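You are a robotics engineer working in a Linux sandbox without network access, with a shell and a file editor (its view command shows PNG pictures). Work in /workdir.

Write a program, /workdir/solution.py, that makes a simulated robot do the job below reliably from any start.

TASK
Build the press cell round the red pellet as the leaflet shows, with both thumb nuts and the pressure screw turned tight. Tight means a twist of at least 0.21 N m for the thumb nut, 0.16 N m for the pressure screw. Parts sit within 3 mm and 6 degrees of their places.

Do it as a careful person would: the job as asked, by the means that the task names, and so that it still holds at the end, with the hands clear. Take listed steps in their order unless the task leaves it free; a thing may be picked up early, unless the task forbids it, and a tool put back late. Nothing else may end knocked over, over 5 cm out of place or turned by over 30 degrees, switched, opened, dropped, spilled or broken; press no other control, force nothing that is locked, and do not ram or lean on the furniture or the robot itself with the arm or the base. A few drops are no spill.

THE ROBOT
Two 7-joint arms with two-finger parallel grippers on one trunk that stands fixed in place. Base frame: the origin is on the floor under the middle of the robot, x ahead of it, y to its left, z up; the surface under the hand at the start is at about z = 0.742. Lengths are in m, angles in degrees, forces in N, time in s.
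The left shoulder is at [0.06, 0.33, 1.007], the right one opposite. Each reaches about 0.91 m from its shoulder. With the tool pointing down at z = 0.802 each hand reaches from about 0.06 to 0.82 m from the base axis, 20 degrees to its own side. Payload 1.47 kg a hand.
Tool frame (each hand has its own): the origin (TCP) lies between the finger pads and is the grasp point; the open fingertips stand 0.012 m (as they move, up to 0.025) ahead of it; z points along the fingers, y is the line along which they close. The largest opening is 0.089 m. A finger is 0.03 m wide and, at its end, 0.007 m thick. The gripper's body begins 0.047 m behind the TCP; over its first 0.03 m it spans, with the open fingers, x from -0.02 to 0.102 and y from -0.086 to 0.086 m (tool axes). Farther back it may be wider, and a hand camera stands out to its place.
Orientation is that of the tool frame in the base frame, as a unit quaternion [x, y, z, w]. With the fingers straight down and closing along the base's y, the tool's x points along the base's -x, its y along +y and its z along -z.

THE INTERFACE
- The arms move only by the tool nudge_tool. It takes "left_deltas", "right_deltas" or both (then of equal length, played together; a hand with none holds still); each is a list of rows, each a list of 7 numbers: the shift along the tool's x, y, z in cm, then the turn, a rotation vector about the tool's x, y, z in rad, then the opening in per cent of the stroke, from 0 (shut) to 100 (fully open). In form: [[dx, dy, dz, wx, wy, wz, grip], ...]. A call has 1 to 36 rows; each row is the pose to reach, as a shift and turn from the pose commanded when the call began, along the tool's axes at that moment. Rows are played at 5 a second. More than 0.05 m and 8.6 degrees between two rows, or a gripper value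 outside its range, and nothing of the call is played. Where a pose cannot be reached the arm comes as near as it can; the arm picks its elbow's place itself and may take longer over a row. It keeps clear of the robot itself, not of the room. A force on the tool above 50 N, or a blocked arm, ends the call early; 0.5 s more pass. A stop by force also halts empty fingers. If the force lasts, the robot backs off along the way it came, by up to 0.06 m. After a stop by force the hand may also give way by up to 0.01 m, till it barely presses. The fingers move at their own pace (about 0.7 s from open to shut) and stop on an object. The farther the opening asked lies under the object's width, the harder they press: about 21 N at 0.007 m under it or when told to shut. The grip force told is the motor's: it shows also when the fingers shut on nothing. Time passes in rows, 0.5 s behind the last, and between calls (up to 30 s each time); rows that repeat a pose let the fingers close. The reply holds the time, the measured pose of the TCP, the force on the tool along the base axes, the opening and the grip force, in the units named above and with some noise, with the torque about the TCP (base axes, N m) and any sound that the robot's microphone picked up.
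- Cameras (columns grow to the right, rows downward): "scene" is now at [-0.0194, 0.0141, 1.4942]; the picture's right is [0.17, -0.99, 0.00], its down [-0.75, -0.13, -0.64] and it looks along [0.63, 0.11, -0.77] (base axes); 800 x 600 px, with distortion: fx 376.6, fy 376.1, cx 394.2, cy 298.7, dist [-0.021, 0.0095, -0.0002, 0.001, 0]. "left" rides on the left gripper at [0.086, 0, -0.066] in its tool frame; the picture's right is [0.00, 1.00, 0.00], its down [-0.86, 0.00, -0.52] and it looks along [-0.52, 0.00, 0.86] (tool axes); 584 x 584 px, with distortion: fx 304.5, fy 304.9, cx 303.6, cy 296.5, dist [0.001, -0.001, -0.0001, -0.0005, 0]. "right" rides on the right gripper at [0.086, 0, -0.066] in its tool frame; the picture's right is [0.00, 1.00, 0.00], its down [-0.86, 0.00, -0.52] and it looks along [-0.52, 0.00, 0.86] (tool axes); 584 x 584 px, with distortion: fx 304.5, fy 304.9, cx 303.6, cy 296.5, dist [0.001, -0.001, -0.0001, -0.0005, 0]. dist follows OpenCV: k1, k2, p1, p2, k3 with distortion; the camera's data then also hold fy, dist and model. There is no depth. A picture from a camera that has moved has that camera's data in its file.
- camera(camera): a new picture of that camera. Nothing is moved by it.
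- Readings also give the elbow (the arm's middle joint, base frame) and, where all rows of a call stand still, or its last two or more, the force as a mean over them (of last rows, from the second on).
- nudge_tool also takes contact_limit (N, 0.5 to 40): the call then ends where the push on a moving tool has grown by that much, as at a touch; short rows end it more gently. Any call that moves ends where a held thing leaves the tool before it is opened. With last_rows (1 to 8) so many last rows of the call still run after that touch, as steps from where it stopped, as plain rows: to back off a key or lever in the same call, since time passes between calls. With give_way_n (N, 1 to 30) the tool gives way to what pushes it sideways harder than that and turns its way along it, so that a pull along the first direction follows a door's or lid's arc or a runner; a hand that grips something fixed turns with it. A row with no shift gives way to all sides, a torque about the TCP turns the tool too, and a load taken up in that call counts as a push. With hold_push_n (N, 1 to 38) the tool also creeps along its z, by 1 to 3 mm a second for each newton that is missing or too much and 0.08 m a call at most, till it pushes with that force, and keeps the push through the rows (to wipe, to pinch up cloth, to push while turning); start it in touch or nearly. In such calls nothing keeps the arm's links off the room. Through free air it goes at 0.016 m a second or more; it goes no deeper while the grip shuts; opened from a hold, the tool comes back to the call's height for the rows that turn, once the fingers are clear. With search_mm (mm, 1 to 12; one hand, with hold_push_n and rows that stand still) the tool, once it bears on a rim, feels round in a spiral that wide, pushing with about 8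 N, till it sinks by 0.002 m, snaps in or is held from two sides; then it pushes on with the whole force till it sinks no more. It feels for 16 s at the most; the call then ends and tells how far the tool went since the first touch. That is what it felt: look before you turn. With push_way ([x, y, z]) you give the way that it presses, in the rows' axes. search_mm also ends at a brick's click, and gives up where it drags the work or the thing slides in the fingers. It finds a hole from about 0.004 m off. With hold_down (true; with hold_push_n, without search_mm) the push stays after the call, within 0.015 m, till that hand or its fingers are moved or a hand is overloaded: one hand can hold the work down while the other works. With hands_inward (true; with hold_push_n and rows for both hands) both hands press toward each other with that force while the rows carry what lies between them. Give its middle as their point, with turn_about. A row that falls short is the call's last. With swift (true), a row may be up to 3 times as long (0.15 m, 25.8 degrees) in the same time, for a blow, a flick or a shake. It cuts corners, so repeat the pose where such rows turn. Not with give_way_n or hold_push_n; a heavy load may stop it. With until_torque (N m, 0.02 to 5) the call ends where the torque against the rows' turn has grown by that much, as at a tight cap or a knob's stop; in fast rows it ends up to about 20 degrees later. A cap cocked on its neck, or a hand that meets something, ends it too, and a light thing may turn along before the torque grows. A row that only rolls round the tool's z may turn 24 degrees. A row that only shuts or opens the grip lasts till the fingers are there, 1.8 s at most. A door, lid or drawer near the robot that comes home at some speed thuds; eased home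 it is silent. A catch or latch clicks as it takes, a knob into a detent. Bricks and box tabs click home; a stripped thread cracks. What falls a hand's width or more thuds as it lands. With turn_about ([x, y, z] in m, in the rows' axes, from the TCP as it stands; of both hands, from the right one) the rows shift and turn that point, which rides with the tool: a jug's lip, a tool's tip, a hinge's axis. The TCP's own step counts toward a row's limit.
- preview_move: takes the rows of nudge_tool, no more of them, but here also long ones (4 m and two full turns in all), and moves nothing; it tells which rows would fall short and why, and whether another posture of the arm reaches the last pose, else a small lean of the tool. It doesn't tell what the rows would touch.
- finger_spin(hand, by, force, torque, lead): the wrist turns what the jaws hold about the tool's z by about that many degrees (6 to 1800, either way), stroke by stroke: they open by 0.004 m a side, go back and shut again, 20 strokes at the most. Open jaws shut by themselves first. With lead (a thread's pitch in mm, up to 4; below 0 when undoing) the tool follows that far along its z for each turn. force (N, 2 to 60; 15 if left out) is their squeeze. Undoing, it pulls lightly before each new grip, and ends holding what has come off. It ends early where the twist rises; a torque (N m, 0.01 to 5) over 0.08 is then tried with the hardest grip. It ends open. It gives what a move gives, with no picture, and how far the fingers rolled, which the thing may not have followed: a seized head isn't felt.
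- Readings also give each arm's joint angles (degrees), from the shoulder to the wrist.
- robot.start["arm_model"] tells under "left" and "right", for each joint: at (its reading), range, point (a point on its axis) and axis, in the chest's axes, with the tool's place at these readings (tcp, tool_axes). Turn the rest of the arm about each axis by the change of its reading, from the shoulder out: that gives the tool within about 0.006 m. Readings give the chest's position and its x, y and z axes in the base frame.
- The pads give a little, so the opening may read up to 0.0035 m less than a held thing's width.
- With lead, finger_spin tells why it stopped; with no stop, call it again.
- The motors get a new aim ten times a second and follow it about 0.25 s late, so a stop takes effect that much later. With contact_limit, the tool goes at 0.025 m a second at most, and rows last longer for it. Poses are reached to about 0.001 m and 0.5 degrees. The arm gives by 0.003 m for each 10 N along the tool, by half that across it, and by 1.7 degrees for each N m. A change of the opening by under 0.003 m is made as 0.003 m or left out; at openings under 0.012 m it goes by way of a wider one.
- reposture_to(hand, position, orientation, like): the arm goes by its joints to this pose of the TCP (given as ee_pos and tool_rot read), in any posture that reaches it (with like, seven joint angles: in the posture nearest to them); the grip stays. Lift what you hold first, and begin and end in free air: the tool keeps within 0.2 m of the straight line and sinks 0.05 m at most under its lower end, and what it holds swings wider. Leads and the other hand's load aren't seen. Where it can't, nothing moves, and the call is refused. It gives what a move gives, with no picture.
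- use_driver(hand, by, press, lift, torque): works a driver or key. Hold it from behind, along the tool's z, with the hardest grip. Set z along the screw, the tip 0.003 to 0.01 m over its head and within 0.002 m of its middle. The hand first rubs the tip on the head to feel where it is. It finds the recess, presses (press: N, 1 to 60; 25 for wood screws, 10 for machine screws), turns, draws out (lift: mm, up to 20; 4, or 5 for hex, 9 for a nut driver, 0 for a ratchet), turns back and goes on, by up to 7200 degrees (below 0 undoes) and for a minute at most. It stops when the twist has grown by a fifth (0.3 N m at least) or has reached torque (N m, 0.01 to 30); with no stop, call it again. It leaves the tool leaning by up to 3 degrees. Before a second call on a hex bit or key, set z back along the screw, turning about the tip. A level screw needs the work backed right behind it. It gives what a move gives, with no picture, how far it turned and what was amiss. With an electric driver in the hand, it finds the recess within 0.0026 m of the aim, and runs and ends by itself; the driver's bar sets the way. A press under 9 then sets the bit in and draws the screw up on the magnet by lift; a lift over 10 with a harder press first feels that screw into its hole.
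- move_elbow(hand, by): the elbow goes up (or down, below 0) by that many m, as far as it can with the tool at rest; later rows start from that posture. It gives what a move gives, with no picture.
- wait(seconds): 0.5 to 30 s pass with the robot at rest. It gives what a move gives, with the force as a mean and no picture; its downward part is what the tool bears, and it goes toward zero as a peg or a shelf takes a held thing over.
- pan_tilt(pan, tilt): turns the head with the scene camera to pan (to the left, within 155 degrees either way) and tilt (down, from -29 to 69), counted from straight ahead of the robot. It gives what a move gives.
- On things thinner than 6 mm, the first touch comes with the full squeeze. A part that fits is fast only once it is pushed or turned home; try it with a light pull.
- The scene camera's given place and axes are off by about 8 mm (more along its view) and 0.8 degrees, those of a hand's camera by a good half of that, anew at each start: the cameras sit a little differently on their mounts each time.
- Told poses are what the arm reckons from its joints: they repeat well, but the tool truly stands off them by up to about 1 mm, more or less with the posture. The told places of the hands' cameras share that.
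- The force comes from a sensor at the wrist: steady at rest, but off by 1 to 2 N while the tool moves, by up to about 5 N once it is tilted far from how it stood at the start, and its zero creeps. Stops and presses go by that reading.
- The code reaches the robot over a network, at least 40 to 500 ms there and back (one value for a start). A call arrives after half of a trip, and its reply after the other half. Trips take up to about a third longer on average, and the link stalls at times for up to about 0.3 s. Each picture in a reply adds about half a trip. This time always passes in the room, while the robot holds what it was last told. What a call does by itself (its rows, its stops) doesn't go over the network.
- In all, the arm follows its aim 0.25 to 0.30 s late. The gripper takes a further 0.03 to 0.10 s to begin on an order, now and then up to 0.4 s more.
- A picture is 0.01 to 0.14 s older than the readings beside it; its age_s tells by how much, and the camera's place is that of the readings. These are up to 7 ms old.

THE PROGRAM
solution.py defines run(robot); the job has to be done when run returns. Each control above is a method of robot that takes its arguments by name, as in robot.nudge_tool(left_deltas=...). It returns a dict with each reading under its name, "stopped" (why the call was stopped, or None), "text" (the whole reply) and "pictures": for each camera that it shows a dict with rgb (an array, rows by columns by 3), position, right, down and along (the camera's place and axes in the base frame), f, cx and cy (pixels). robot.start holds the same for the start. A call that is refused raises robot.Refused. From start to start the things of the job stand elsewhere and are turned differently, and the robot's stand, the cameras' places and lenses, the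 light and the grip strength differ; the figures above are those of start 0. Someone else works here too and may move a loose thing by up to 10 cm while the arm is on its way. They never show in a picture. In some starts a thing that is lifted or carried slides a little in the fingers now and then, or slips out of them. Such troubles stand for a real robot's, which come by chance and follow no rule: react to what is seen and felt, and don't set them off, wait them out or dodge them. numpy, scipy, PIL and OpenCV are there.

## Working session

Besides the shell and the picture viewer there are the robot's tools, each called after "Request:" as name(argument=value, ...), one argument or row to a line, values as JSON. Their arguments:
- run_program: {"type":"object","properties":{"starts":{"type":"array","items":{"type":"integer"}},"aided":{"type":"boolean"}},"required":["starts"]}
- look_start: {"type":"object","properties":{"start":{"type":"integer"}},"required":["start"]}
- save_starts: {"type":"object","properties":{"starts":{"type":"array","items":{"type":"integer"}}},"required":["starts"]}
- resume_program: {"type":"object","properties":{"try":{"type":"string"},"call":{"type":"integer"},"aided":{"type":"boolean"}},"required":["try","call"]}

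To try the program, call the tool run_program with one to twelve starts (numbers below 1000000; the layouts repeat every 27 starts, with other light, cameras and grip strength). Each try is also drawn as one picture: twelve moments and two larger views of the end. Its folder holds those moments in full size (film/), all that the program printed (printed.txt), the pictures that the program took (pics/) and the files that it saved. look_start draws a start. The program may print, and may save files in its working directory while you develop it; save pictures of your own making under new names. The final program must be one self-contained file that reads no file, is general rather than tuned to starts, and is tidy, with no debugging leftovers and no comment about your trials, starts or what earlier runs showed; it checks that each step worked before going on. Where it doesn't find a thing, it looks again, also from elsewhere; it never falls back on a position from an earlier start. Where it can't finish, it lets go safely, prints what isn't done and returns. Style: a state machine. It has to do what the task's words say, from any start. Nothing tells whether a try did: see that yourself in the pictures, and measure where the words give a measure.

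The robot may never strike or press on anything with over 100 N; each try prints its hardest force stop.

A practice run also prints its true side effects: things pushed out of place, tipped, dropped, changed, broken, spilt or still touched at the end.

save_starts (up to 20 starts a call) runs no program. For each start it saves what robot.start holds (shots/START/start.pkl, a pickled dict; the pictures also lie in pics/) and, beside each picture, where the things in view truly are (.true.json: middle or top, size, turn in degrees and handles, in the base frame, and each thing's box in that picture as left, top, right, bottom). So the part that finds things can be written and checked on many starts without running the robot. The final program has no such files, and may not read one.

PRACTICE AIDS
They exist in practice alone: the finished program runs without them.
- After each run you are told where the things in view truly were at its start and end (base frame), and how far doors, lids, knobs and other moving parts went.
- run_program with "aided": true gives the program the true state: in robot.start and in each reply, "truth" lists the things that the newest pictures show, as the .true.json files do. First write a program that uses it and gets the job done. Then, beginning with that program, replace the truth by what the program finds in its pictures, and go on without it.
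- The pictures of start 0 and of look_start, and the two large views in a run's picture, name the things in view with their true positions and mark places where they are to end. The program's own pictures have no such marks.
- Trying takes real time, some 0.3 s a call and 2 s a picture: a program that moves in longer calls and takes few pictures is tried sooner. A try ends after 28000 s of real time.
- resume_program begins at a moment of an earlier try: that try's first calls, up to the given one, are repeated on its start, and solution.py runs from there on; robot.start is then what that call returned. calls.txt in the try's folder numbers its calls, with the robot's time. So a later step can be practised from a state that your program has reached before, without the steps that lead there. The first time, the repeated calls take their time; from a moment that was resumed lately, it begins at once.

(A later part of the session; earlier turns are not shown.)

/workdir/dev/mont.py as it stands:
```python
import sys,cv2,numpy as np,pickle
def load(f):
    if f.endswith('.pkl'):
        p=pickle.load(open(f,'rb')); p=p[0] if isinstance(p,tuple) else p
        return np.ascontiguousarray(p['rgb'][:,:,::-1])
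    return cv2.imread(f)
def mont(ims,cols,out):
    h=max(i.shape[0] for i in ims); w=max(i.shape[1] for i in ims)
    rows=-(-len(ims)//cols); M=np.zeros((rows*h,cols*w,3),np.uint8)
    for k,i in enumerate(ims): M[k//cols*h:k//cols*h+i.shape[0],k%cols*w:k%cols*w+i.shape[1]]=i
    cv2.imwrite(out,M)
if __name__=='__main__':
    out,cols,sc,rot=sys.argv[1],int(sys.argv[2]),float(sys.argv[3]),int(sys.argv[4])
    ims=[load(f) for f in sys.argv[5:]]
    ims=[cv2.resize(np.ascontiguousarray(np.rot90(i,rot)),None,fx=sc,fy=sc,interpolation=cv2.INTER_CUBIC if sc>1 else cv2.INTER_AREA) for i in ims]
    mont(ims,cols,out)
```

```bash
cd /workdir && cat dev/p2_parts.py && cat dev/p3_arm.py
```

```text
# ------------------------------------------------------------------- the parts

# Colours as (log R/G, log B/G, log G) against the bench mat, each with its tolerance.
WHITE = [((0.29, 0.13, 0.60), (0.14, 0.14, 0.35))]
STEEL = [((0.29, 0.13, 0.25), (0.14, 0.14, 0.75))]
BLACK = [((0.29, 0.13, -0.80), (0.20, 0.20, 0.55))]
BEIGE = [((0.42, -0.15, 0.18), (0.17, 0.17, 0.45))]
BRASS = [((0.50, -0.60, 0.10), (0.22, 0.40, 0.70)), ((0.30, -0.05, 0.75), (0.14, 0.30, 0.30))]
BLUE = [((-0.08, 0.60, -0.42), (0.30, 0.25, 0.65))]
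RED = [((1.10, -0.15, -0.70), (0.45, 0.35, 0.65))]


@dataclass(eq=False)
class Kind:
    name: str
    shape: Shape
    tints: list
    face: tuple  # inner radius, radius and height of the upper face that bears the tint
    span: float  # the width that the jaws take
    grip: float  # where the fingertips go, over the underside
    rest: float = 3.7  # the underside's height over the bench, as it lies ready
    merit: float = 0.25  # how well a picture must match to show it

    def __post_init__(self):
        self.face = np.array(self.face) * MM
        self.span, self.grip, self.rest = self.span * MM, self.grip * MM, self.rest * MM
        self.height = self.shape.tubes[:, 4].max()
        self.round = self.shape.slab is None


POSTS = (-70, 70)
FRAME = Kind("frame",
             Shape([(x, 0, 7, 14.7, 105.7) for x in POSTS] + [(x, 0, 4, 105.7, 133.7) for x in POSTS],
                   [(0, 19, 14.2)] + [(x, 6.8, 105.7) for x in POSTS] + [(x, 3.5, 133.7) for x in POSTS],
                   slab=(90, 36, 0.7, 14.7)),
             STEEL, face=(0, 0, 14.7), span=14, grip=70, rest=0)
STUD = Shape([(0, 0, 4, 122, 133.7)], [(0, 3.5, 133.7)])
LOWER_INSULATOR = Kind("white insulator",
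                       Shape([(0, 0, 18, 0, 7), (0, 13.5, 18, 7, 12.6)],
                             [(0, 18, 12.6), (0, 13.5, 12.1)], [(0, 18, 0.2)]),
                       WHITE, face=(13.5, 18, 12.6), span=36, grip=5.5)
ANVIL = Kind("steel anvil",
             Shape([(0, 0, 12.9, 0, 10.5), (0, 0, 6.2, 10.5, 26.5)],
                   [(0, 6.0, 25.9), (0, 12.7, 10.3)], [(0, 12.9, 0.2)]),
             STEEL, face=(0, 12.7, 10.5), span=12.4, grip=13, merit=0.1)
SLEEVE = Kind("beige sleeve",
              Shape([(0, 7, 17, 0, 3), (0, 7, 12, 3, 33.2)],
                    [(0, 11.7, 33.2), (0, 6.7, 31.6)], [(0, 16.8, 3), (0, 17, 0.2)]),
              BEIGE, face=(7, 11.7, 33.2), span=24, grip=14)
JACKET = Kind("blue jacket",
              Shape([(0, 13, 18.9, 0, 22.8)], [(0, 18.9, 22.8), (0, 13, 22)], [(0, 18.8, 0)]),
              BLUE, face=(13, 18.9, 22.8), span=38, grip=7)
PELLET = Kind("red pellet", Shape([(0, 0, 6.4, 0, 8.6)], [(0, 6.4, 8.6)], [(0, 6.4, 0.2)]),
              RED, face=(0, 6.4, 8.6), span=12.8, grip=4)
PLUNGER = Kind("brass plunger",
               Shape([(0, 0, 12.9, 18.3, 29.5), (0, 0, 6.3, 0, 18.3)],
                     [(0, 12.8, 29.2)], [(0, 12.8, 18.3), (0, 6.2, 0.4)]),
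               BRASS, face=(0, 12.8, 29.2), span=26, grip=18)
UPPER_INSULATOR = Kind("black insulator",
                       Shape([(0, 0, 18, 0, 12.6)], [(0, 17.9, 12.3), (0, 8.9, 13.2)], [(0, 17.8, 0)]),
                       BLACK, face=(8.9, 17.9, 12.6), span=36, grip=4.5)
BRIDGE = Kind("blue bridge",
              Shape([(0, 5, 11, 12, 17.5)],
                    [(0, 11, 17.5), (0, 5.3, 16)] + [(x, 4.6, 11.5) for x in POSTS],
                    slab=(86, 16, 0, 11.8)),
              BLUE, face=(0, 0, 11.8), span=32, grip=2)
WASHER = Kind("washer", Shape([(0, 5, 10.7, 0, 3.6)], [(0, 10.6, 3.6), (0, 5, 3.2)], [(0, 10.7, 0.2)]),
              STEEL, face=(5, 10.6, 3.6), span=21.4, grip=0.5, rest=10.7, merit=0.15)
NUT = Kind("thumb nut", Shape([(0, 4.6, 13.7, 5, 14.6)], [(0, 13.4, 14.6), (0, 4.6, 14.3)], [(0, 13.7, 5)]),
           BRASS, face=(4.6, 13.4, 14.6), span=27.5, grip=5)
SCREW = Kind("pressure screw",
             Shape([(0, 0, 16.6, 36, 49.6), (0, 0, 4.8, 0, 36)], [(0, 16.5, 49.6)], [(0, 16.5, 36)]),
             BLACK, face=(0, 16.5, 49.6), span=33.2, grip=36)


# --------------------------------------------------------------- finding things

def tint(colours):
    logs = np.log(colours + 4)
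    return np.stack([logs[..., 0] - logs[..., 1], logs[..., 2] - logs[..., 1], logs[..., 1]], -1)


def mat_tint(pictures):
    colours = np.vstack([picture.smooth[::4, ::4].reshape(-1, 3) for picture in pictures])
    red, green, blue = colours.T
    return tint(np.median(colours[(green > 1.15 * red) & (green > 1.03 * blue) & (green > 30)], 0))


def likeness(colours, kind, mat):
    tints = tint(colours) - mat
    return np.max([1 / (1 + (((tints - middle) / tolerance) ** 2).sum(-1) ** 2)
                   for middle, tolerance in kind.tints], 0)


def stencil(radius, pitch):
    ticks = np.arange(-int(radius / pitch) - 2, int(radius / pitch) + 3) * pitch
    return np.meshgrid(ticks, ticks)


def weighted_mean(image, weights, pattern=1.0):
    kernel = (pattern * weights / weights.sum()).astype(np.float32)
    return cv2.filter2D(image.astype(np.float32), -1, kernel, borderType=cv2.BORDER_CONSTANT)


def rim_votes(colours, radius, grain, pitch):
    """For each place in a plan view, how much of a circle round it is an edge."""
    x, y = stencil(radius, pitch)
    rim, twice = (1 - np.abs(np.hypot(x, y) - radius) / pitch).clip(0), 2 * np.arctan2(y, x)
    dy, dx = np.gradient(colours, axis=(0, 1))
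    xx, yy, xy = (dx * dx).sum(2), (dy * dy).sum(2), (dx * dy).sum(2)
    power = xx + yy + (1.5 * grain) ** 2
    return (weighted_mean((xx - yy) / power, rim, np.cos(twice))
            + weighted_mean(2 * xy / power, rim, np.sin(twice))).clip(0.001)


def slab_votes(alike, shown, kind, pitch):
    """For each place in a plan view, how well a slab of that colour fits there, and at which yaw."""
    length, width = kind.shape.slab[:2]
    x, y = stencil(np.hypot(length, width) + 0.02, pitch)
    yaws, votes = np.arange(0, 180, 3), []
    for yaw in yaws:
        cos, sin, _ = heading(yaw)
        beyond = np.maximum(np.abs(x * cos + y * sin) - length, np.abs(y * cos - x * sin) - width)
        inside, border = 1.0 * (beyond < 0), 1.0 * ((beyond > 0) & (beyond < 0.014))
        votes.append(weighted_mean(np.where(shown, alike, 0.4), inside) - weighted_mean(alike * shown, border))
    return np.max(votes, 0), yaws[np.argmax(votes, 0)]


def spot(picture, kind, mat, around, reach):
    """Where the picture shows things of this kind near a place, the likeliest first.

    What lies in line with a known thing is left out.
    """
    pitch, margin = (1.0 * MM, 0.02) if kind.round else (2.5 * MM, 0.1)
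    x, y = stencil(reach + margin, pitch)
    foot = np.stack([around[0] + x, around[1] + y, np.full(x.shape, BENCH_Z + kind.rest)], -1)
    inner, radius, face_z = kind.face
    eye, sparse = picture.camera.pos, foot[::2, ::2] + face_z * UP
    sparse = eye + (sparse - eye) * (eye[2] - BENCH_Z) / (eye[2] - sparse[..., 2:])
    shown = picture.shows(sparse.reshape(-1, 3)).reshape(sparse.shape[:2])
    shown = cv2.resize(shown.astype(np.uint8), x.shape, interpolation=cv2.INTER_NEAREST)
    alike = likeness(picture.colours(foot + face_z * UP), kind, mat)
    if kind.round:
        spans = np.hypot(*stencil(radius, pitch))
        rims = [rim_votes(picture.colours(foot + z * UP), r, picture.grain, pitch) for _, r, z in kind.shape.rims]
        votes = np.prod(rims, 0) ** (1 / len(rims)) * weighted_mean(
            alike * shown, 1.0 * ((spans > inner + pitch / 2) & (spans < radius - pitch / 2)))
        yaws, spread, reaches = 0 * x, (4, 4, 0, 0, 0, 0), (3, 2, 1.5)
    else:
        votes, yaws = slab_votes(alike, shown, kind, pitch)
        spread, reaches = (10, 10, 0, 0, 0, 6), (8, 6, 4, 2.5, 1.5)
    found = []
    for _ in range(4):
        best = np.unravel_index(np.argmax(votes), votes.shape)
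        if votes[best] < 0.15:
            break
        match = fit([picture], kind.shape, Pose.upright(foot[best], yaws[best]), spread, reaches)
        found.append((votes[best] * match.score * match.share, match.pose))
        votes[np.hypot(x - x[best], y - y[best]) < margin] = 0
    return [pose for merit, pose in sorted(found, key=lambda entry: -entry[0]) if merit > kind.merit]


# -------------------------------------------------------------------- the arms

DOWN = np.diag([-1.0, 1.0, -1.0])
TRAVEL_Z = 0.935
LOOK_Z = 0.86
BODY_BOXES = np.array([(-22, 22, -80, 80, -150, -47), (0, 104, -18, 18, -150, -47)]) * MM
FINGERTIPS = np.array([(-15, 0, 24), (15, 0, 24), (0, 0, -20)]) * MM
TRIMS = (np.array(list(product((0, -1, 1, -2, 2), repeat=6)))
         * np.repeat([MM, np.radians(0.5)], 3))


def lean_and_yaw(rot):
    """A tool's orientation as a yaw about the vertical, then a lean (a rotation vector)."""
    axis = np.cross(-UP, rot[:, 2])
    sine = np.linalg.norm(axis)
    lean = axis * np.degrees(np.arctan2(sine, -rot[2, 2])) / max(sine, 1e-9)
    return lean, bearing(-turn(-lean) @ rot[:, 0])


def clearance(tool, width, obstacles):
    """The least gap between a hand that points down and upright cylinders (x, y, radius, top)."""
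    gap = np.inf
    for x, y, radius, top in obstacles:
        local = tool.inner([x, y, min(top, tool.pos[2] + 0.06)])
        for box in (*hand_boxes(width), *BODY_BOXES):
            if tool.pos[2] - box[5] < top + 0.003:
                gap = min(gap, np.hypot(*(local - local.clip(box[0::2], box[1::2]))[:2]) - radius)
    return gap


class Arm:
    """One arm with its hand and camera.

    The hand's yaw is counted as a swivel from the arm's own direction, where
    the wrist has its stop; moves never turn it through there.
    """
    SPAN = 0.637
    HAND = (0.076, 0.247)  # how far the TCP lies outward of and under the wrist
    SWIVELS = np.arange(30, 331, 3)
    POSTURE = [25, 10, 0, 120, 0, 60, -90]

    def __init__(self, robot, side):
        self.robot, self.side = robot, side
        self.sign = 1 if side == "left" else -1
        self.shoulder = np.array([0.06, 0.33 * self.sign, 1.007])
        self.home = np.array([0.46, 0.33 * self.sign, 0.97])
        self.mount, self.mat, self.opening = CAMERA_MOUNT, None, STROKE
        self.note(robot.start)

    def note(self, reply):
        self.reply = reply
        self.pose = Pose(np.array(self.reading("ee_pos")), Rotation.from_quat(self.reading("tool_rot")).as_matrix())
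        self.width, self.force = self.reading("grip_width"), np.array(self.reading("contact_force"))
        return reply

    def reading(self, name):
        return self.reply[f"{self.side}_{name}"]

    @property
    def yaw(self):
        return lean_and_yaw(self.pose.rot)[1]

    def azimuth(self, pos):
        return bearing(pos - self.shoulder)

    def swivel(self, pos, yaw):
        return (yaw - self.azimuth(pos)) % 360

    def sideways(self, pos, swivel=90):
        """A yaw with the camera on the side toward the other arm."""
        return self.azimuth(pos) + self.sign * swivel

    def lean_for(self, pos):
        """The least outward lean, as a rotation vector, with which the hand reaches a place."""
        outward = heading(self.azimuth(pos))
        for degrees in range(30):
            lean = np.cross(outward, UP) * degrees
            wrist = pos + turn(lean) @ (self.HAND[1] * UP - self.HAND[0] * outward)
            if np.linalg.norm(wrist - self.shoulder) < self.SPAN:
                break
        return lean

    def stance(self, pos, yaw):
        return Pose(pos, turn(self.lean_for(pos)) @ turn(UP * yaw) @ DOWN)

    def play(self, steps, **options):
        """Plays poses given in the tool's axes; tells why they were stopped, if they were."""
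        rows = [[*map(float, 100 * step.pos), *map(float, Rotation.from_matrix(step.rot).as_rotvec()),
                 float(np.clip(100 * self.opening / STROKE, 0, 100))] for step in steps]
        return self.note(self.robot.nudge_tool(**{self.side + "_deltas": rows}, **options))["stopped"]

    def move(self, goal, stride=0.035, **options):
        """Goes straight to a pose, starting and stopping softly."""
        while True:
            ends = []
            for pose in (self.pose, goal):
                lean, yaw = lean_and_yaw(pose.rot)
                ends.append(np.r_[pose.pos, lean, self.swivel(pose.pos, yaw)])
            change = ends[1] - ends[0]
            angle = np.linalg.norm(change[3:6]) + abs(change[6]) + 150 * apart(goal.pos, self.pose.pos)
            count = int(np.ceil(1.3 * max(np.linalg.norm(change[:3]) / stride, angle / 7.5, 0.1)))
            shares = np.arange(1, count + 1) / count
            shares -= 0.3 * np.sin(2 * np.pi * shares) / (2 * np.pi)
            path = [Pose(at[:3], turn(at[3:6]) @ turn(UP * (at[6] + self.azimuth(at[:3]))) @ DOWN)
                    for at in ends[0] + shares[:36, None] * change]
            stopped = self.play([self.pose.inverse() @ pose for pose in path], **options)
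            if stopped or count <= 36 or np.linalg.norm(self.pose.pos - path[-1].pos) > 0.02:
                return stopped

    def settle(self, goal, marks=FINGERTIPS):
        """Goes to a pose, then trims it for the marks (points in the tool's axes) to stand right.

        The arm moves in whole steps along and about the base's axes, so a
        slight lean serves as the fine adjustment.  Tells whether it got there.
        """
        self.move(goal)
        for _ in range(3):
            levers = marks @ self.pose.rot.T
            misses = (self.pose.pos + levers - goal.outer(marks)
                      + TRIMS[:, None, :3] + np.cross(TRIMS[:, None, 3:], levers))
            costs = ((misses * [1, 1, 0.3]) ** 2).sum(2).mean(1) + (0.15 * MM) ** 2 * TRIMS.any(1)
            trim = TRIMS[np.argmin(costs)]
            if not trim.any():
                break
            local = trim.reshape(2, 3) @ self.pose.rot
            self.play([Pose(local[0], turn(np.degrees(local[1])))] * 2)
        return np.linalg.norm(self.pose.pos - goal.pos) < 2.5 * MM

    def shift(self, by, stride=0.035, **options):
        return self.move(Pose(self.pose.pos + by, self.pose.rot), stride, **options)

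    def rise(self, z):
        if z > self.pose.pos[2] + MM:
            self.move(self.stance(at_height(self.pose.pos, z), self.yaw))

    def travel(self, pos, yaw, over=TRAVEL_Z):
        """Goes up, across above everything on the bench, and down."""
        if apart(pos, self.pose.pos) > 0.012:
            self.rise(over)
            self.move(self.stance(at_height(pos, max(over, pos[2])), yaw))
        if np.linalg.norm(pos - self.pose.pos) > 2 * MM or abs(wrapped(yaw - self.yaw)) > 1:
            self.move(self.stance(pos, yaw))

    def feel(self, by, limit=3.0):
        """Moves slowly until it touches something; tells whether it did."""
        count = int(np.clip(np.linalg.norm(by) / (1.5 * MM), 2, 36))
        way = self.pose.rot.T @ by
        return bool(self.play([Pose.upright(way * (i + 1) / count) for i in range(count)], contact_limit=limit))

    def jaws(self, opening):
        self.opening = min(opening, STROKE)
        self.play([Pose.upright([0, 0, 0])] * 3)

    def look(self, covers=()):
        shot = self.robot.camera(camera=self.side)["pictures"][self.side]
        picture = Picture(shot, self.pose.pos, self.width, self.mount)
        picture.covers = list(covers)
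        return picture

    def take_posture(self):
        """Goes home in the posture from which the whole bench is reached smoothly."""
        goal = self.stance(self.home, self.sideways(self.home))
        self.note(self.robot.reposture_to(hand=self.side, position=goal.pos.tolist(), like=self.POSTURE,
                                          orientation=Rotation.from_matrix(goal.rot).as_quat().tolist()))

    def park(self):
        self.travel(self.home, self.sideways(self.home))

    def calibrate_camera(self):
        """Tells whether the fingers' outline was found."""
        pictures = []
        for opening in (STROKE, 0.05, 0.02):
            self.jaws(opening)
            pictures.append(self.look())
        self.jaws(STROKE)
        self.mount, share = calibrate(pictures)
        self.mat = mat_tint(pictures)
        return share > 0.65
```

```bash
cd /workdir && cat dev/p4_job.py && cat dev/p9_dev.py && cat dev/L.py dev/view.py dev/e2.py
```

```text
# --------------------------------------------------------------------- the job

@dataclass(eq=False)
class Step:
    """One picture of the leaflet."""
    kind: Kind
    side: str
    onto: Kind  # the part that guides it
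    seat: float  # its underside's height over the bench when it is set down, mm
    entry: float  # the same where it first meets its guide, mm
    x: float = 0.0  # its place along the frame, mm
    torque: float = 0.0

    def __post_init__(self):
        self.seat, self.entry, self.x = self.seat * MM, self.entry * MM, self.x * MM


LEAFLET = [Step(LOWER_INSULATOR, "left", FRAME, 11.5, 15),
           Step(ANVIL, "left", LOWER_INSULATOR, 20.3, 25),
           Step(SLEEVE, "left", ANVIL, 31.5, 47.5),
           Step(JACKET, "left", SLEEVE, 35, 65.5),
           Step(PELLET, "left", SLEEVE, 62, 65.5),
           Step(PLUNGER, "left", SLEEVE, 57.5, 65.5),
           Step(UPPER_INSULATOR, "left", PLUNGER, 82.5, 88),
           Step(BRIDGE, "right", FRAME, 106, 134),
           *(Step(WASHER, "right", FRAME, 118, 134, x) for x in POSTS),
           *(Step(NUT, "right", FRAME, 128, 134, x, torque=0.27) for x in POSTS),
           Step(SCREW, "right", BRIDGE, 118, 124, torque=0.21)]
EASIEST_FIRST = [PELLET, JACKET, SLEEVE, LOWER_INSULATOR, UPPER_INSULATOR, PLUNGER, ANVIL,
                 BRIDGE, SCREW, NUT, WASHER]
LOOKOUTS = {"frame": [(0.58, 0.04), (0.50, 0.15), (0.50, -0.08), (0.62, 0.2)],
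            "left": [(0.63, 0.31), (0.63, 0.18), (0.63, 0.44), (0.48, 0.3), (0.48, 0.1)],
            "right": [(0.63, -0.18), (0.62, -0.06), (0.63, -0.32), (0.48, -0.25), (0.48, -0.05)]}
EASY_REACH = 0.665
NEAR_POST = np.array([0.43, 0.0, 0.0])
FAR_EDGE_X = 0.77
FINGER_ROOM = 0.012


class Failure(Exception):
    pass


class Job:
    """The state machine: each state is a method that returns the next one."""

    def __init__(self, robot):
        self.robot = robot
        self.arms = {side: Arm(robot, side) for side in ("left", "right")}
        self.todo = list(LEAFLET)
        self.frame = None
        self.fitted = []  # (step, its pose on the frame)
        self.loose = []  # (kind, pose) as last seen
        self.part = None  # where the part to fetch lies
        self.held = None  # the part's pose in the tool's axes
        self.emptied = []
        self.visits = Counter()

    def run(self):
        state = self.prepare
        while state:
            try:
                self.visits[state.__name__, len(self.todo)] += 1
                if self.visits[state.__name__, len(self.todo)] > 6:
                    raise Failure(f"no progress in '{state.__name__}'")
                state = state()
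            except (Failure, self.robot.Refused) as failure:
                return self.give_up(failure)

    # ---- what is known

    @property
    def step(self):
        return self.todo[0]

    @property
    def arm(self):
        return self.arms[self.step.side]

    def cell(self):
        """The frame and the parts on it, as (shape, pose)."""
        if self.frame is None:
            return []
        return [(FRAME.shape, self.frame)] + [(step.kind.shape, self.frame @ pose) for step, pose in self.fitted]

    def posts(self):
        return [self.frame.outer([x * MM, 0, 0]) for x in POSTS]

    def obstacles(self, besides):
        things = self.cell() + [(kind.shape, pose) for kind, pose in self.loose]
        pillars = [(*pose.outer([x, 0, 0])[:2], radius, pose.pos[2] + top)
                   for shape, pose in things for x, _, radius, _, top in shape.tubes]
        return [pillar for pillar in pillars if apart(pillar, besides) > 0.012]

    def best_yaw(self, arm, pos, width, yaws=None):
        """The yaw that leaves the hand most room at a place and keeps its camera off the leaflet."""
        obstacles = self.obstacles(pos)

        def merit(yaw):
            tool = arm.stance(pos, yaw)
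            overhang = max(0.0, tool.outer([0.104, 0, -0.047])[0] - FAR_EDGE_X)
            swivel = arm.swivel(pos, yaw)
            return (min(clearance(tool, width, obstacles), 0.03) - overhang
                    - 2e-5 * abs(wrapped(yaw - arm.sideways(pos))) - max(0.0, abs(swivel - 180) - 155))

        return max(arm.azimuth(pos) + arm.SWIVELS if yaws is None else yaws, key=merit)

    def two_views(self, arm, pos, yaw, over=TRAVEL_Z, swing=60):
        """Two pictures of what lies under a place, from different sides; the hand ends at this yaw."""
        swivel = arm.swivel(pos, yaw)
        other = yaw + (swing if swivel < 90 or 180 < swivel < 270 else -swing)
        pictures = []
        for angle in (other, yaw):
            arm.travel(pos, angle, over)
            pictures.append(arm.look())
        return pictures

    # ---- getting ready

    def prepare(self):
        for arm in self.arms.values():
            arm.take_posture()
        for arm in self.arms.values():
            for swivel in (90, 50, 130):
                arm.travel(arm.home, arm.sideways(arm.home, swivel))
                if arm.calibrate_camera():
                    break
            else:
                raise Failure(f"the {arm.side} camera does not show the fingers")
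        return self.find_frame

    def find_frame(self):
        arm = self.arms["left"]
        self.arms["right"].park()
        for lookout in ([] if self.frame is None else [self.frame.pos]) + LOOKOUTS["frame"]:
            pos = at_height(lookout, 0.98)
            arm.travel(pos, arm.sideways(pos))
            for guess in spot(arm.look(), FRAME, arm.mat, pos, 0.2)[:1]:
                pos = at_height(guess.pos, TRAVEL_Z)
                match = fit(self.two_views(arm, pos, arm.sideways(pos)), FRAME.shape, guess, (5, 5, 1.5, 0, 0, 3))
                if match.score > 0.35:
                    self.frame = match.pose
                    near = (all(apart(post, self.arms["right"].shoulder) < EASY_REACH for post in self.posts())
                            and apart(self.frame.pos, arm.shoulder) < EASY_REACH)
                    return self.find_part if near else self.draw_frame
        return self.find_frame

    def draw_frame(self):
        """Slides the frame, by one post, to where both arms reach all of it."""
        arm, post = min(((arm, post) for arm in self.arms.values() for post in self.posts()),
                        key=lambda pair: pair[1][0] + 5 * max(0.0, apart(pair[1], pair[0].shoulder) - 0.69))
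        self.only(arm)
        hold = at_height(post, self.frame.pos[2] + FRAME.grip + tip_ahead(FRAME.span))
        yaw = self.best_yaw(arm, hold, 0.05)
        arm.opening = 0.05
        arm.travel(at_height(hold, TRAVEL_Z), yaw)
        seen = fit([arm.look()], FRAME.shape, self.frame, (3, 3, 0, 0, 0, 2))
        if seen.score < 0.3:
            return self.find_frame
        hold[:2] += (seen.pose @ self.frame.inverse()).outer(post)[:2] - post[:2]
        arm.settle(arm.stance(at_height(hold, 0.91), yaw))
        if not arm.feel(hold - arm.pose.pos, 5):
            arm.jaws(0)
            if abs(arm.width - FRAME.span) < 0.004:
                corner = np.array([min(hold[0], NEAR_POST[0]), hold[1], hold[2] + 1.5 * MM])
                for goal in (corner, at_height(NEAR_POST, corner[2])):
                    arm.move(arm.stance(goal, yaw), 0.008)
                arm.shift(-1.5 * MM * UP)
            arm.jaws(0.05)
        self.frame = Pose(self.frame.pos + at_height(arm.pose.pos - hold, 0), self.frame.rot)
        arm.rise(TRAVEL_Z)
        return self.find_frame

    def only(self, arm):
        """Leaves the bench to one arm."""
        for other in self.arms.values():
            if other is not arm:
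                other.park()

    # ---- one step of the leaflet

    def find_part(self):
        if not self.todo:
            return self.withdraw
        arm, kind = self.arm, self.step.kind
        self.only(arm)
        arm.opening = STROKE
        wanted = Counter(step.kind for step in self.todo if step.side == arm.side)
        last_seen = [pose.pos for other, pose in self.loose if other is kind]
        for lookout in last_seen[:1] + LOOKOUTS[arm.side]:
            pos = at_height(lookout, TRAVEL_Z)
            arm.travel(pos, arm.sideways(pos, 60))
            picture = arm.look(self.cell())
            seen = []
            for other in (other for other in EASIEST_FIRST if wanted[other]):
                for pose in [pose for pose in spot(picture, other, arm.mat, pos, 0.17)
                             if all(apart(pose.pos, p) > 0.01 for p in self.emptied)][:wanted[other]]:
                    seen.append((other, pose))
                    picture.covers.append((other.shape, pose))
            self.loose = seen + [entry for entry in self.loose if entry[0] not in dict(seen) and entry[0] is not kind]
            found = [pose for other, pose in seen if other is kind]
            if found:
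                self.part = found[0]
                return self.grasp
        return self.find_part

    def grasp(self):
        arm, kind = self.arm, self.step.kind
        opening, reach = kind.span + FINGER_ROOM, kind.grip + tip_ahead(kind.span)
        yaws = None if kind.round else [self.part.yaw, self.part.yaw + 180]
        yaw = self.best_yaw(arm, self.part.pos + reach * UP, opening, yaws)
        pictures = self.two_views(arm, at_height(self.part.pos, LOOK_Z), yaw)
        match = fit(pictures, kind.shape, self.part, (4, 4, 4, 0, 0, 0 if kind.round else 3), (6, 4, 2.5, 1.5))
        if match.score < 0.25:
            return self.find_part
        if not kind.round:
            yaw += wrapped(match.pose.yaw - yaw, 180)
        self.part = Pose.upright(match.pose.pos, yaw)
        rot = arm.stance(at_height(self.part.pos, BENCH_Z + 0.085), yaw).rot
        tool = Pose(self.part.pos + reach * UP, rot)
        above = kind.height - kind.grip + 0.008
        arm.opening = opening
        if not arm.settle(Pose(tool.pos + above * UP, rot)) or arm.feel(-above * UP):
            arm.rise(LOOK_Z)
            return self.find_part
        arm.settle(tool)
        arm.jaws(0)
        if abs(arm.width - kind.span) > 0.004:
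            arm.jaws(opening)
            arm.rise(LOOK_Z)
            return self.find_part
        self.held = arm.pose.inverse() @ self.part
        self.held = Pose(self.held.pos * [1, 0, 1], turn([0, lean_of(self.held), 0]) @ DOWN)
        self.loose = [entry for entry in self.loose if apart(entry[1].pos, self.part.pos) > 0.01]
        self.emptied.append(self.part.pos)
        arm.shift(0.03 * UP, 0.01)
        if not self.see_hold(arm.look()):
            return self.lost
        return self.carry

    def see_hold(self, picture):
        """Measures how the part sits in the fingers now; tells whether it is there."""
        kind = self.step.kind
        spread = (1, 0.3, 1, 0, 3, 0 if kind.round else 0.5)
        best, best_merit = None, -1.0
        for along, down in product((0, -2, 2, -4, 4), (0, 2, 4, 6, 8, 10)):
            slid = Pose(self.held.pos + np.array([along, 0, down]) * MM, self.held.rot)
            match = fit([picture], kind.shape, picture.tool @ slid, spread, (4, 2.5, 1.5))
            merit = match.score - 0.02 * abs(along) - 0.03 * (down > 0)
            if merit > best_merit:
                best, best_merit = match, merit
        if best.score > 0.25:
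            self.held = picture.tool.inverse() @ best.pose
        return best.score > 0.25

    def carry(self):
        arm, step, kind = self.arm, self.step, self.step.kind
        place = self.frame.outer([step.x, 0, step.seat])
        drop = self.held.pos[2]
        yaws = None if kind.round else [self.frame.yaw, self.frame.yaw + 180]
        yaw = self.best_yaw(arm, place + drop * UP, kind.span + FINGER_ROOM, yaws)
        hover = max(LOOK_Z, self.frame.pos[2] + step.entry + drop + 0.04)
        over = max(TRAVEL_Z, hover, self.frame.pos[2] + FRAME.height + drop + 0.02)
        pictures = self.two_views(arm, at_height(place, hover), yaw, over)
        if abs(arm.width - kind.span) > 0.004:
            return self.lost
        if not self.see_hold(pictures[-1]):
            return self.lost
        for picture in pictures:
            picture.covers = [(kind.shape, picture.tool @ self.held)] + self.cell()[1:]
        frame = fit(pictures, FRAME.shape, self.frame, (3, 3, 1.5, 0, 0, 2), (5, 3, 2, 1.5))
        if frame.score < 0.3:
            raise Failure("the frame has moved")
        self.frame = frame.pose
        self.aim = self.frame @ Pose.upright([step.x, 0, 0])
        if step.onto is not FRAME or step.x:
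            shape, guess = STUD, self.aim
            if step.onto is not FRAME:
                shape, guess = step.onto.shape, next(self.frame @ pose for done, pose in self.fitted if done.kind is step.onto)
            for picture in pictures:
                picture.covers = picture.covers[:1] + [cover for cover in self.cell() if cover[0] not in (shape, FRAME.shape)]
            guide = fit(pictures, shape, guess, (1, 1, 1, 0, 0, 0), (3, 2, 1.5))
            if guide.score > 0.25:
                self.aim = Pose(at_height(guide.pose.pos, self.frame.pos[2]), self.aim.rot)
        self.aim = Pose.upright(self.aim.pos, yaw if kind.round else yaw + wrapped(self.frame.yaw - yaw, 180))
        return self.seat

    def tool_for(self, height, offset=(0, 0)):
        """The tool's pose with the held part this high over the bench at its aim."""
        return self.aim @ Pose.upright([*offset, height]) @ self.held.inverse()

    def marks(self):
        """The points of the held part that have to be in line with its guide, in the tool's axes."""
        if self.step.kind.round:
            return self.held.outer(np.array([(0, 0, 0), (0, 0, 0), (-3, 0, 20), (3, 0, 20)]) * MM)
        return self.held.outer(np.array([(x, 0, z) for x in POSTS for z in (0, 12)]) * MM)

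    def height(self):
        return (self.arm.pose @ self.held).pos[2] - self.aim.pos[2]

    def seat(self):
        arm, step = self.arm, self.step
        arm.settle(self.tool_for(step.entry + 0.003), self.marks())
        arm.feel((step.seat - 0.005 - self.height()) * UP)
        if step.torque:
            return self.tighten
        return self.release

    def tighten(self):
        raise Failure("not written")

    def release(self):
        arm, step = self.arm, self.step
        self.placed = self.aim @ Pose.upright([0, 0, step.seat])
        arm.jaws(step.kind.span + FINGER_ROOM)
        self.held = None
        arm.shift((step.entry - step.seat + step.kind.height - step.kind.grip + 0.005) * UP, 0.015)
        return self.inspect

    def inspect(self):
        arm, step = self.arm, self.step
        arm.opening = 0.07
        pictures = self.two_views(arm, at_height(arm.pose.pos, max(LOOK_Z, arm.pose.pos[2] + 0.02)), arm.yaw)
        for picture in pictures:
            picture.covers = self.cell()
        match = fit(pictures, step.kind.shape, self.placed, (2, 2, 3, 0, 0, 0 if step.kind.round else 1))
        self.fitted.append((step, self.frame.inverse() @ match.pose if match.score > 0.3 else Pose.upright([step.x, 0, step.seat])))
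        self.todo.pop(0)
        return self.find_part

    def lost(self):
        raise Failure("the part is lost")

    # ---- the end

    def withdraw(self):
        for arm in self.arms.values():
            arm.park()

    def give_up(self, failure):
        print("Stopped:", failure)
        print("Not done:", ", ".join(step.kind.name for step in self.todo))


def lean_of(held):
    return float(np.degrees(np.arctan2(-held.rot[0, 2], -held.rot[2, 2])))


def run(robot):
    Job(robot).run()


# ===================== DEV ONLY =====================
import pickle as _pk, sys as _sys, time as _time, traceback as _tb
np.set_printoptions(suppress=True, linewidth=250)
_S = dict(n=0, calls=0, job=None, t=0)
def _log(*a):
    with open('log.txt', 'a') as f: f.write(' '.join(str(x) for x in a) + '\n')
def _mm(v, d=1): return np.round(1000 * np.asarray(v), d)
class _Robot:
    def __init__(s, r): s._r = r; s.start = r.start; s.Refused = r.Refused
    def __getattr__(s, name):
        f = getattr(s._r, name)
        def call(**kw):
            r = f(**kw); _S['calls'] += 1; _S['t'] = r.get('t', _S['t'])
            if 'truth' in r: _S['truth'] = r['truth']
            if name == 'camera': return r
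            side = kw.get('hand') or ('left' if 'left_deltas' in kw else 'right')
            rows = kw.get(side + '_deltas'); opts = {k: v for k, v in kw.items() if 'deltas' not in k and k not in ('hand', 'orientation', 'like')}
            if side + '_ee_pos' not in r: return r
            rot = Rotation.from_quat(r[side + '_tool_rot']).as_matrix(); lean, yaw = lean_and_yaw(rot)
            _log(f"    c{_S['calls']} t{r['t']:.0f} {side[0]} {name if not rows else len(rows)}", opts or '', _mm(r[side + '_ee_pos']), f"yaw{yaw:.1f}", np.round(lean[:2], 1), 'F', r[side + '_contact_force'], 'Mz', r[side + '_ft_torque'][2], 'w', round(1000 * r[side + '_grip_width'], 1), r[side + '_grip_force'], 'j', np.round(r[side + '_joint angles']).astype(int).tolist() if len(rows or []) > 8 or not rows else '', (r['stopped'] or '').split(';')[0].replace('the force on the tool changed by as much as was asked','touch'))
            for l in r['text'].split('\n'):
                if not any(l.startswith(k) for k in ('t:', 'left_', 'right_', 'chest', 'head', 'truth')) and l.strip() and 'joints allow' not in l and 'commanded pose now' not in l: _log('      |', l[:400])
            return r
        return call
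_look = Arm.look
def _look2(s, covers=()):
    cam = s.robot.camera; got = {}
    def spy(**kw):
        r = cam(**kw); got['shot'] = r['pictures'][s.side]; return r
    s.robot.camera = spy
    try: p = _look(s, covers)
    finally: del s.robot.camera
    _S['n'] += 1; p.n = _S['n']
    shot = dict(got['shot']); shot['rgb'] = cv2.imencode('.png', shot['rgb'])[1]
    _pk.dump((shot, s.pose.pos, s.width, s.mount.pos, s.mount.rot, s.mat, s.side, _S.get('truth')), open(f"v{p.n:03d}.pkl", 'wb'))
    _log(f"    pic {p.n} (c{_S['calls']})")
    return p
Arm.look = _look2
def _name(shape): return next((k.name for k in globals().values() if isinstance(k, Kind) and k.shape is shape), 'other')
_fit = fit
def fit(pictures, shape, guess, spread, *a, **k):
    m = _fit(pictures, shape, guess, spread, *a, **k)
    if _sys._getframe(1).f_code.co_name not in ('spot', 'see_hold'):
        d = guess.inverse() @ m.pose
        _log('  FIT', _name(shape), [p.n for p in pictures], _mm(m.pose.pos), f'yaw{m.pose.yaw:.1f} tilt{m.pose.tilt:.1f}', 'd', _mm(d.pos), np.round(Rotation.from_matrix(d.rot).as_rotvec(degrees=True), 1), f'score {m.score:.2f} share {m.share:.2f}')
    return m
_spot = spot
def spot(picture, kind, *a, **k):
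    f = _spot(picture, kind, *a, **k); _log('  SPOT', kind.name, [_mm(p.pos[:2], 0).astype(int).tolist() for p in f]); return f
_cal = calibrate
def calibrate(ps):
    m, q = _cal(ps); _log('  CAL', _mm(m.pos - CAMERA_MOUNT.pos), round(q, 2)); return m, q
def _wrap(name):
    f = getattr(Job, name)
    def g(s, *a):
        _log(f"{name.upper()} {s.todo[0].kind.name if s.todo else ''} c{_S['calls']} t{_S['t']:.0f}", *a)
        try: _pk.dump(_freeze(s), open(f"s{_S['calls']:04d}_{name}.pkl", 'wb'))
        except Exception as e: _log('freeze failed', e)
        if STOP_AT and (name, len(LEAFLET) - len(s.todo)) == STOP_AT: raise SystemExit
        r = f(s, *a)
        if s.held is not None: _log('  held', _mm(s.held.pos), np.round(Rotation.from_matrix(s.held.rot @ DOWN).as_rotvec(degrees=True), 1), ('height %.1f' % (1000 * s.height())) if name in ('seat', 'tighten', 'search') else '')
        if name == 'inspect' and s.fitted: _log('  fitted', s.fitted[-1][0].kind.name, _mm(s.fitted[-1][1].pos))
        return r
    g.__name__ = name; setattr(Job, name, g)
def _enc(v):
    if isinstance(v, Pose): return {'P': (v.pos, v.rot)}
    if isinstance(v, Step): return {'S': LEAFLET.index(v)}
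    if isinstance(v, Kind): return {'K': v.name}
    if isinstance(v, (list, tuple)): return type(v)(_enc(x) for x in v)
    return v
def _dec(v):
    if type(v) is dict and len(v) == 1:
        if 'P' in v: return Pose(*v['P'])
        if 'S' in v: return LEAFLET[v['S']]
        if 'K' in v: return next(k for k in globals().values() if isinstance(k, Kind) and k.name == v['K'])
    if isinstance(v, (list, tuple)): return type(v)(_dec(x) for x in v)
    return v
def _freeze(j):
    return ({k: _enc(v) for k, v in j.__dict__.items() if k not in ('robot', 'arms', 'visits')}, {s: {k: _enc(getattr(a, k)) for k in ('mount', 'mat', 'opening')} for s, a in j.arms.items()})
_sh = Job.see_hold
def _sh2(s, p):
    before = s.held; r = _sh(s, p); d = s.held.pos - before.pos
    tr = _S.get('truth'); tr = (tr['things'] if isinstance(tr, dict) else tr) or []
    tt = [(_mm(p.tool.inner(t['centre']) + [0, 0, t['size'][2] / 2]), t['tilt']) for t in tr if s.step.kind.name in t['name'] and np.linalg.norm(t['centre'] - p.tool.pos) < 0.055]
    _log('  HOLD', r, p.n, _mm(s.held.pos), 'moved', _mm(d), np.round(Rotation.from_matrix(s.held.rot @ DOWN).as_rotvec(degrees=True), 1), 'score %.2f' % _fit([p], s.step.kind.shape, p.tool @ s.held, (.01, 0, 0, 0, 0, 0), (2,)).score, 'true', *tt)
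    return r
Job.see_hold = _sh2
for _n in STATES:
    if hasattr(Job, _n): _wrap(_n)
def run(robot):
    job = Job(_Robot(robot)); t0 = _time.process_time()
    if RESUME:
        name, (d, arms) = RESUME[0], _pk.loads(RESUME[1])
        job.__dict__.update({k: _dec(v) for k, v in d.items()})
        for s, a in arms.items(): job.arms[s].__dict__.update({k: _dec(v) for k, v in a.items()})
        job.prepare = getattr(job, name)
    try:
        if EXPERIMENT: EXPERIMENT(job)
        else: job.run()
    except SystemExit: pass
    except Exception: _log(_tb.format_exc()); print(_tb.format_exc()[-600:])
    _log('END', _S['calls'], 'calls', _S['n'], 'pics', 't', _S['t'], 'cpu', round(_time.process_time() - t0))
import sys;sys.path.insert(0,'/workdir/dev')
exec(''.join(open(f'/workdir/dev/{f}.py').read() for f in ('p1_vision','p2_parts','p3_arm','p4_job')))
import pickle,time,json,glob,os,re
from mont import mont
np.set_printoptions(suppress=True,linewidth=220,precision=2)
def V(run,n):
    shot,tcp,w,mp,mr,mat,side,truth=pickle.load(open(f'/workdir/runs/{run}/v{n:03d}.pkl','rb'))
    shot=dict(shot); shot['rgb']=cv2.imdecode(shot['rgb'],1)
    p=Picture(shot,tcp,w,Pose(mp,mr)); p.mat=mat; p.side=side; p.n=n
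    p.truth=(truth['things'] if isinstance(truth,dict) else truth) or []
    return p
def mm(v): return np.round(1000*np.asarray(v),1)
def crop(p,at,half=50,k=4,things=(),gamma=0.7):
    u=np.round(p.project(np.array(at))).astype(int)
    im=np.pad(p.rgb,((300,300),(300,300),(0,0)))[u[1]+300-half:u[1]+300+half,u[0]+300-half:u[0]+300+half,::-1]
    im=cv2.resize((255*(im/255.)**gamma).astype(np.uint8),None,fx=k,fy=k,interpolation=cv2.INTER_CUBIC)
    for shape,pose in things:
        pts=pose.outer(shape.outline(pose.inner(p.camera.pos))[0]); pts=pts[p.shows(pts)]
        for q in (p.project(pts)-u+half+0.5)*k-0.5: cv2.circle(im,tuple(np.round(q).astype(int).tolist()),1,(255,0,255),-1)
    return np.ascontiguousarray(im[::-1,::-1])
"""view.py run out cols scale n[:x0,y0,x1,y1] ..."""
import sys,pickle,cv2,numpy as np
from mont import mont
run,out,cols,sc=sys.argv[1],sys.argv[2],int(sys.argv[3]),float(sys.argv[4])
ims=[]; box=None
for a in sys.argv[5:]:
    if ',' in a: box=[int(v) for v in a.split(',')]; continue
    r=run
    if ':' in a: r,a=a.split(':')
    im=cv2.imdecode(pickle.load(open(f'/workdir/runs/{r}/v{int(a):03d}.pkl','rb'))[0]['rgb'],1)[...,::-1]
    if box: im=im[box[1]:box[3],box[0]:box[2]]
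    im=cv2.resize(np.ascontiguousarray(im[::-1,::-1]),None,fx=sc,fy=sc,interpolation=cv2.INTER_CUBIC if sc>1 else cv2.INTER_AREA)
    cv2.putText(im,a,(4,16),0,0.6,(0,255,255),2); ims.append(im)
mont(ims,cols,out)
def _seat(s):
    arm, step = s.arm, s.step
    _log('SEAT', step.kind.name)
    if not step.torque and not (step.kind is WASHER and step.x > 0):
        for off,ang in ((0,0),(0.8,30),(0.8,200),(1.3,120),(1.3,290),(2.0,60),(2.8,250)):
            o=off*MM*heading(ang)[:2]
            arm.settle(s.tool_for(step.entry+0.003,o), s.marks())
            e0=_mm(s.aim.inner((arm.pose@s.held).pos)[:2])
            depth=max(step.seat-0.002,step.entry-0.010)
            arm.feel((depth-s.height())*UP); h1=s.height(); msg=''
            if h1>max(step.seat+0.0015,step.entry-0.006):
                arm.feel((depth-s.height())*UP,8); msg='8N: %.1f'%(1000*s.height())
            if s.height()>max(step.seat+0.0015,step.entry-0.006):
                arm.play([Pose.upright([0,0,0])]*2,hold_push_n=6,search_mm=4); msg+=' search: %.1f at %s'%(1000*s.height(),_mm(s.aim.inner((arm.pose@s.held).pos)[:2]))
            _log('  TRY',step.kind.name,off,'got',e0,'3N: %.1f'%(1000*h1),msg,'seat',step.seat*1000,'entry',step.entry*1000)
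            arm.shift((step.entry+0.004-s.height())*UP,0.005)
            if msg: s.see_hold(arm.look())
    arm.settle(s.tool_for(step.entry+0.003), s.marks())
    arm.feel((step.seat-0.003-s.height())*UP)
    if not step.torque and s.height()>step.seat+0.002:
        arm.play([Pose.upright([0,0,0])]*2,hold_push_n=6,search_mm=4)
    _log('  FINAL %.1f'%(1000*s.height()))
    return s.tighten if step.torque else s.release
_seat.__name__='seat'; Job.seat=_seat
```

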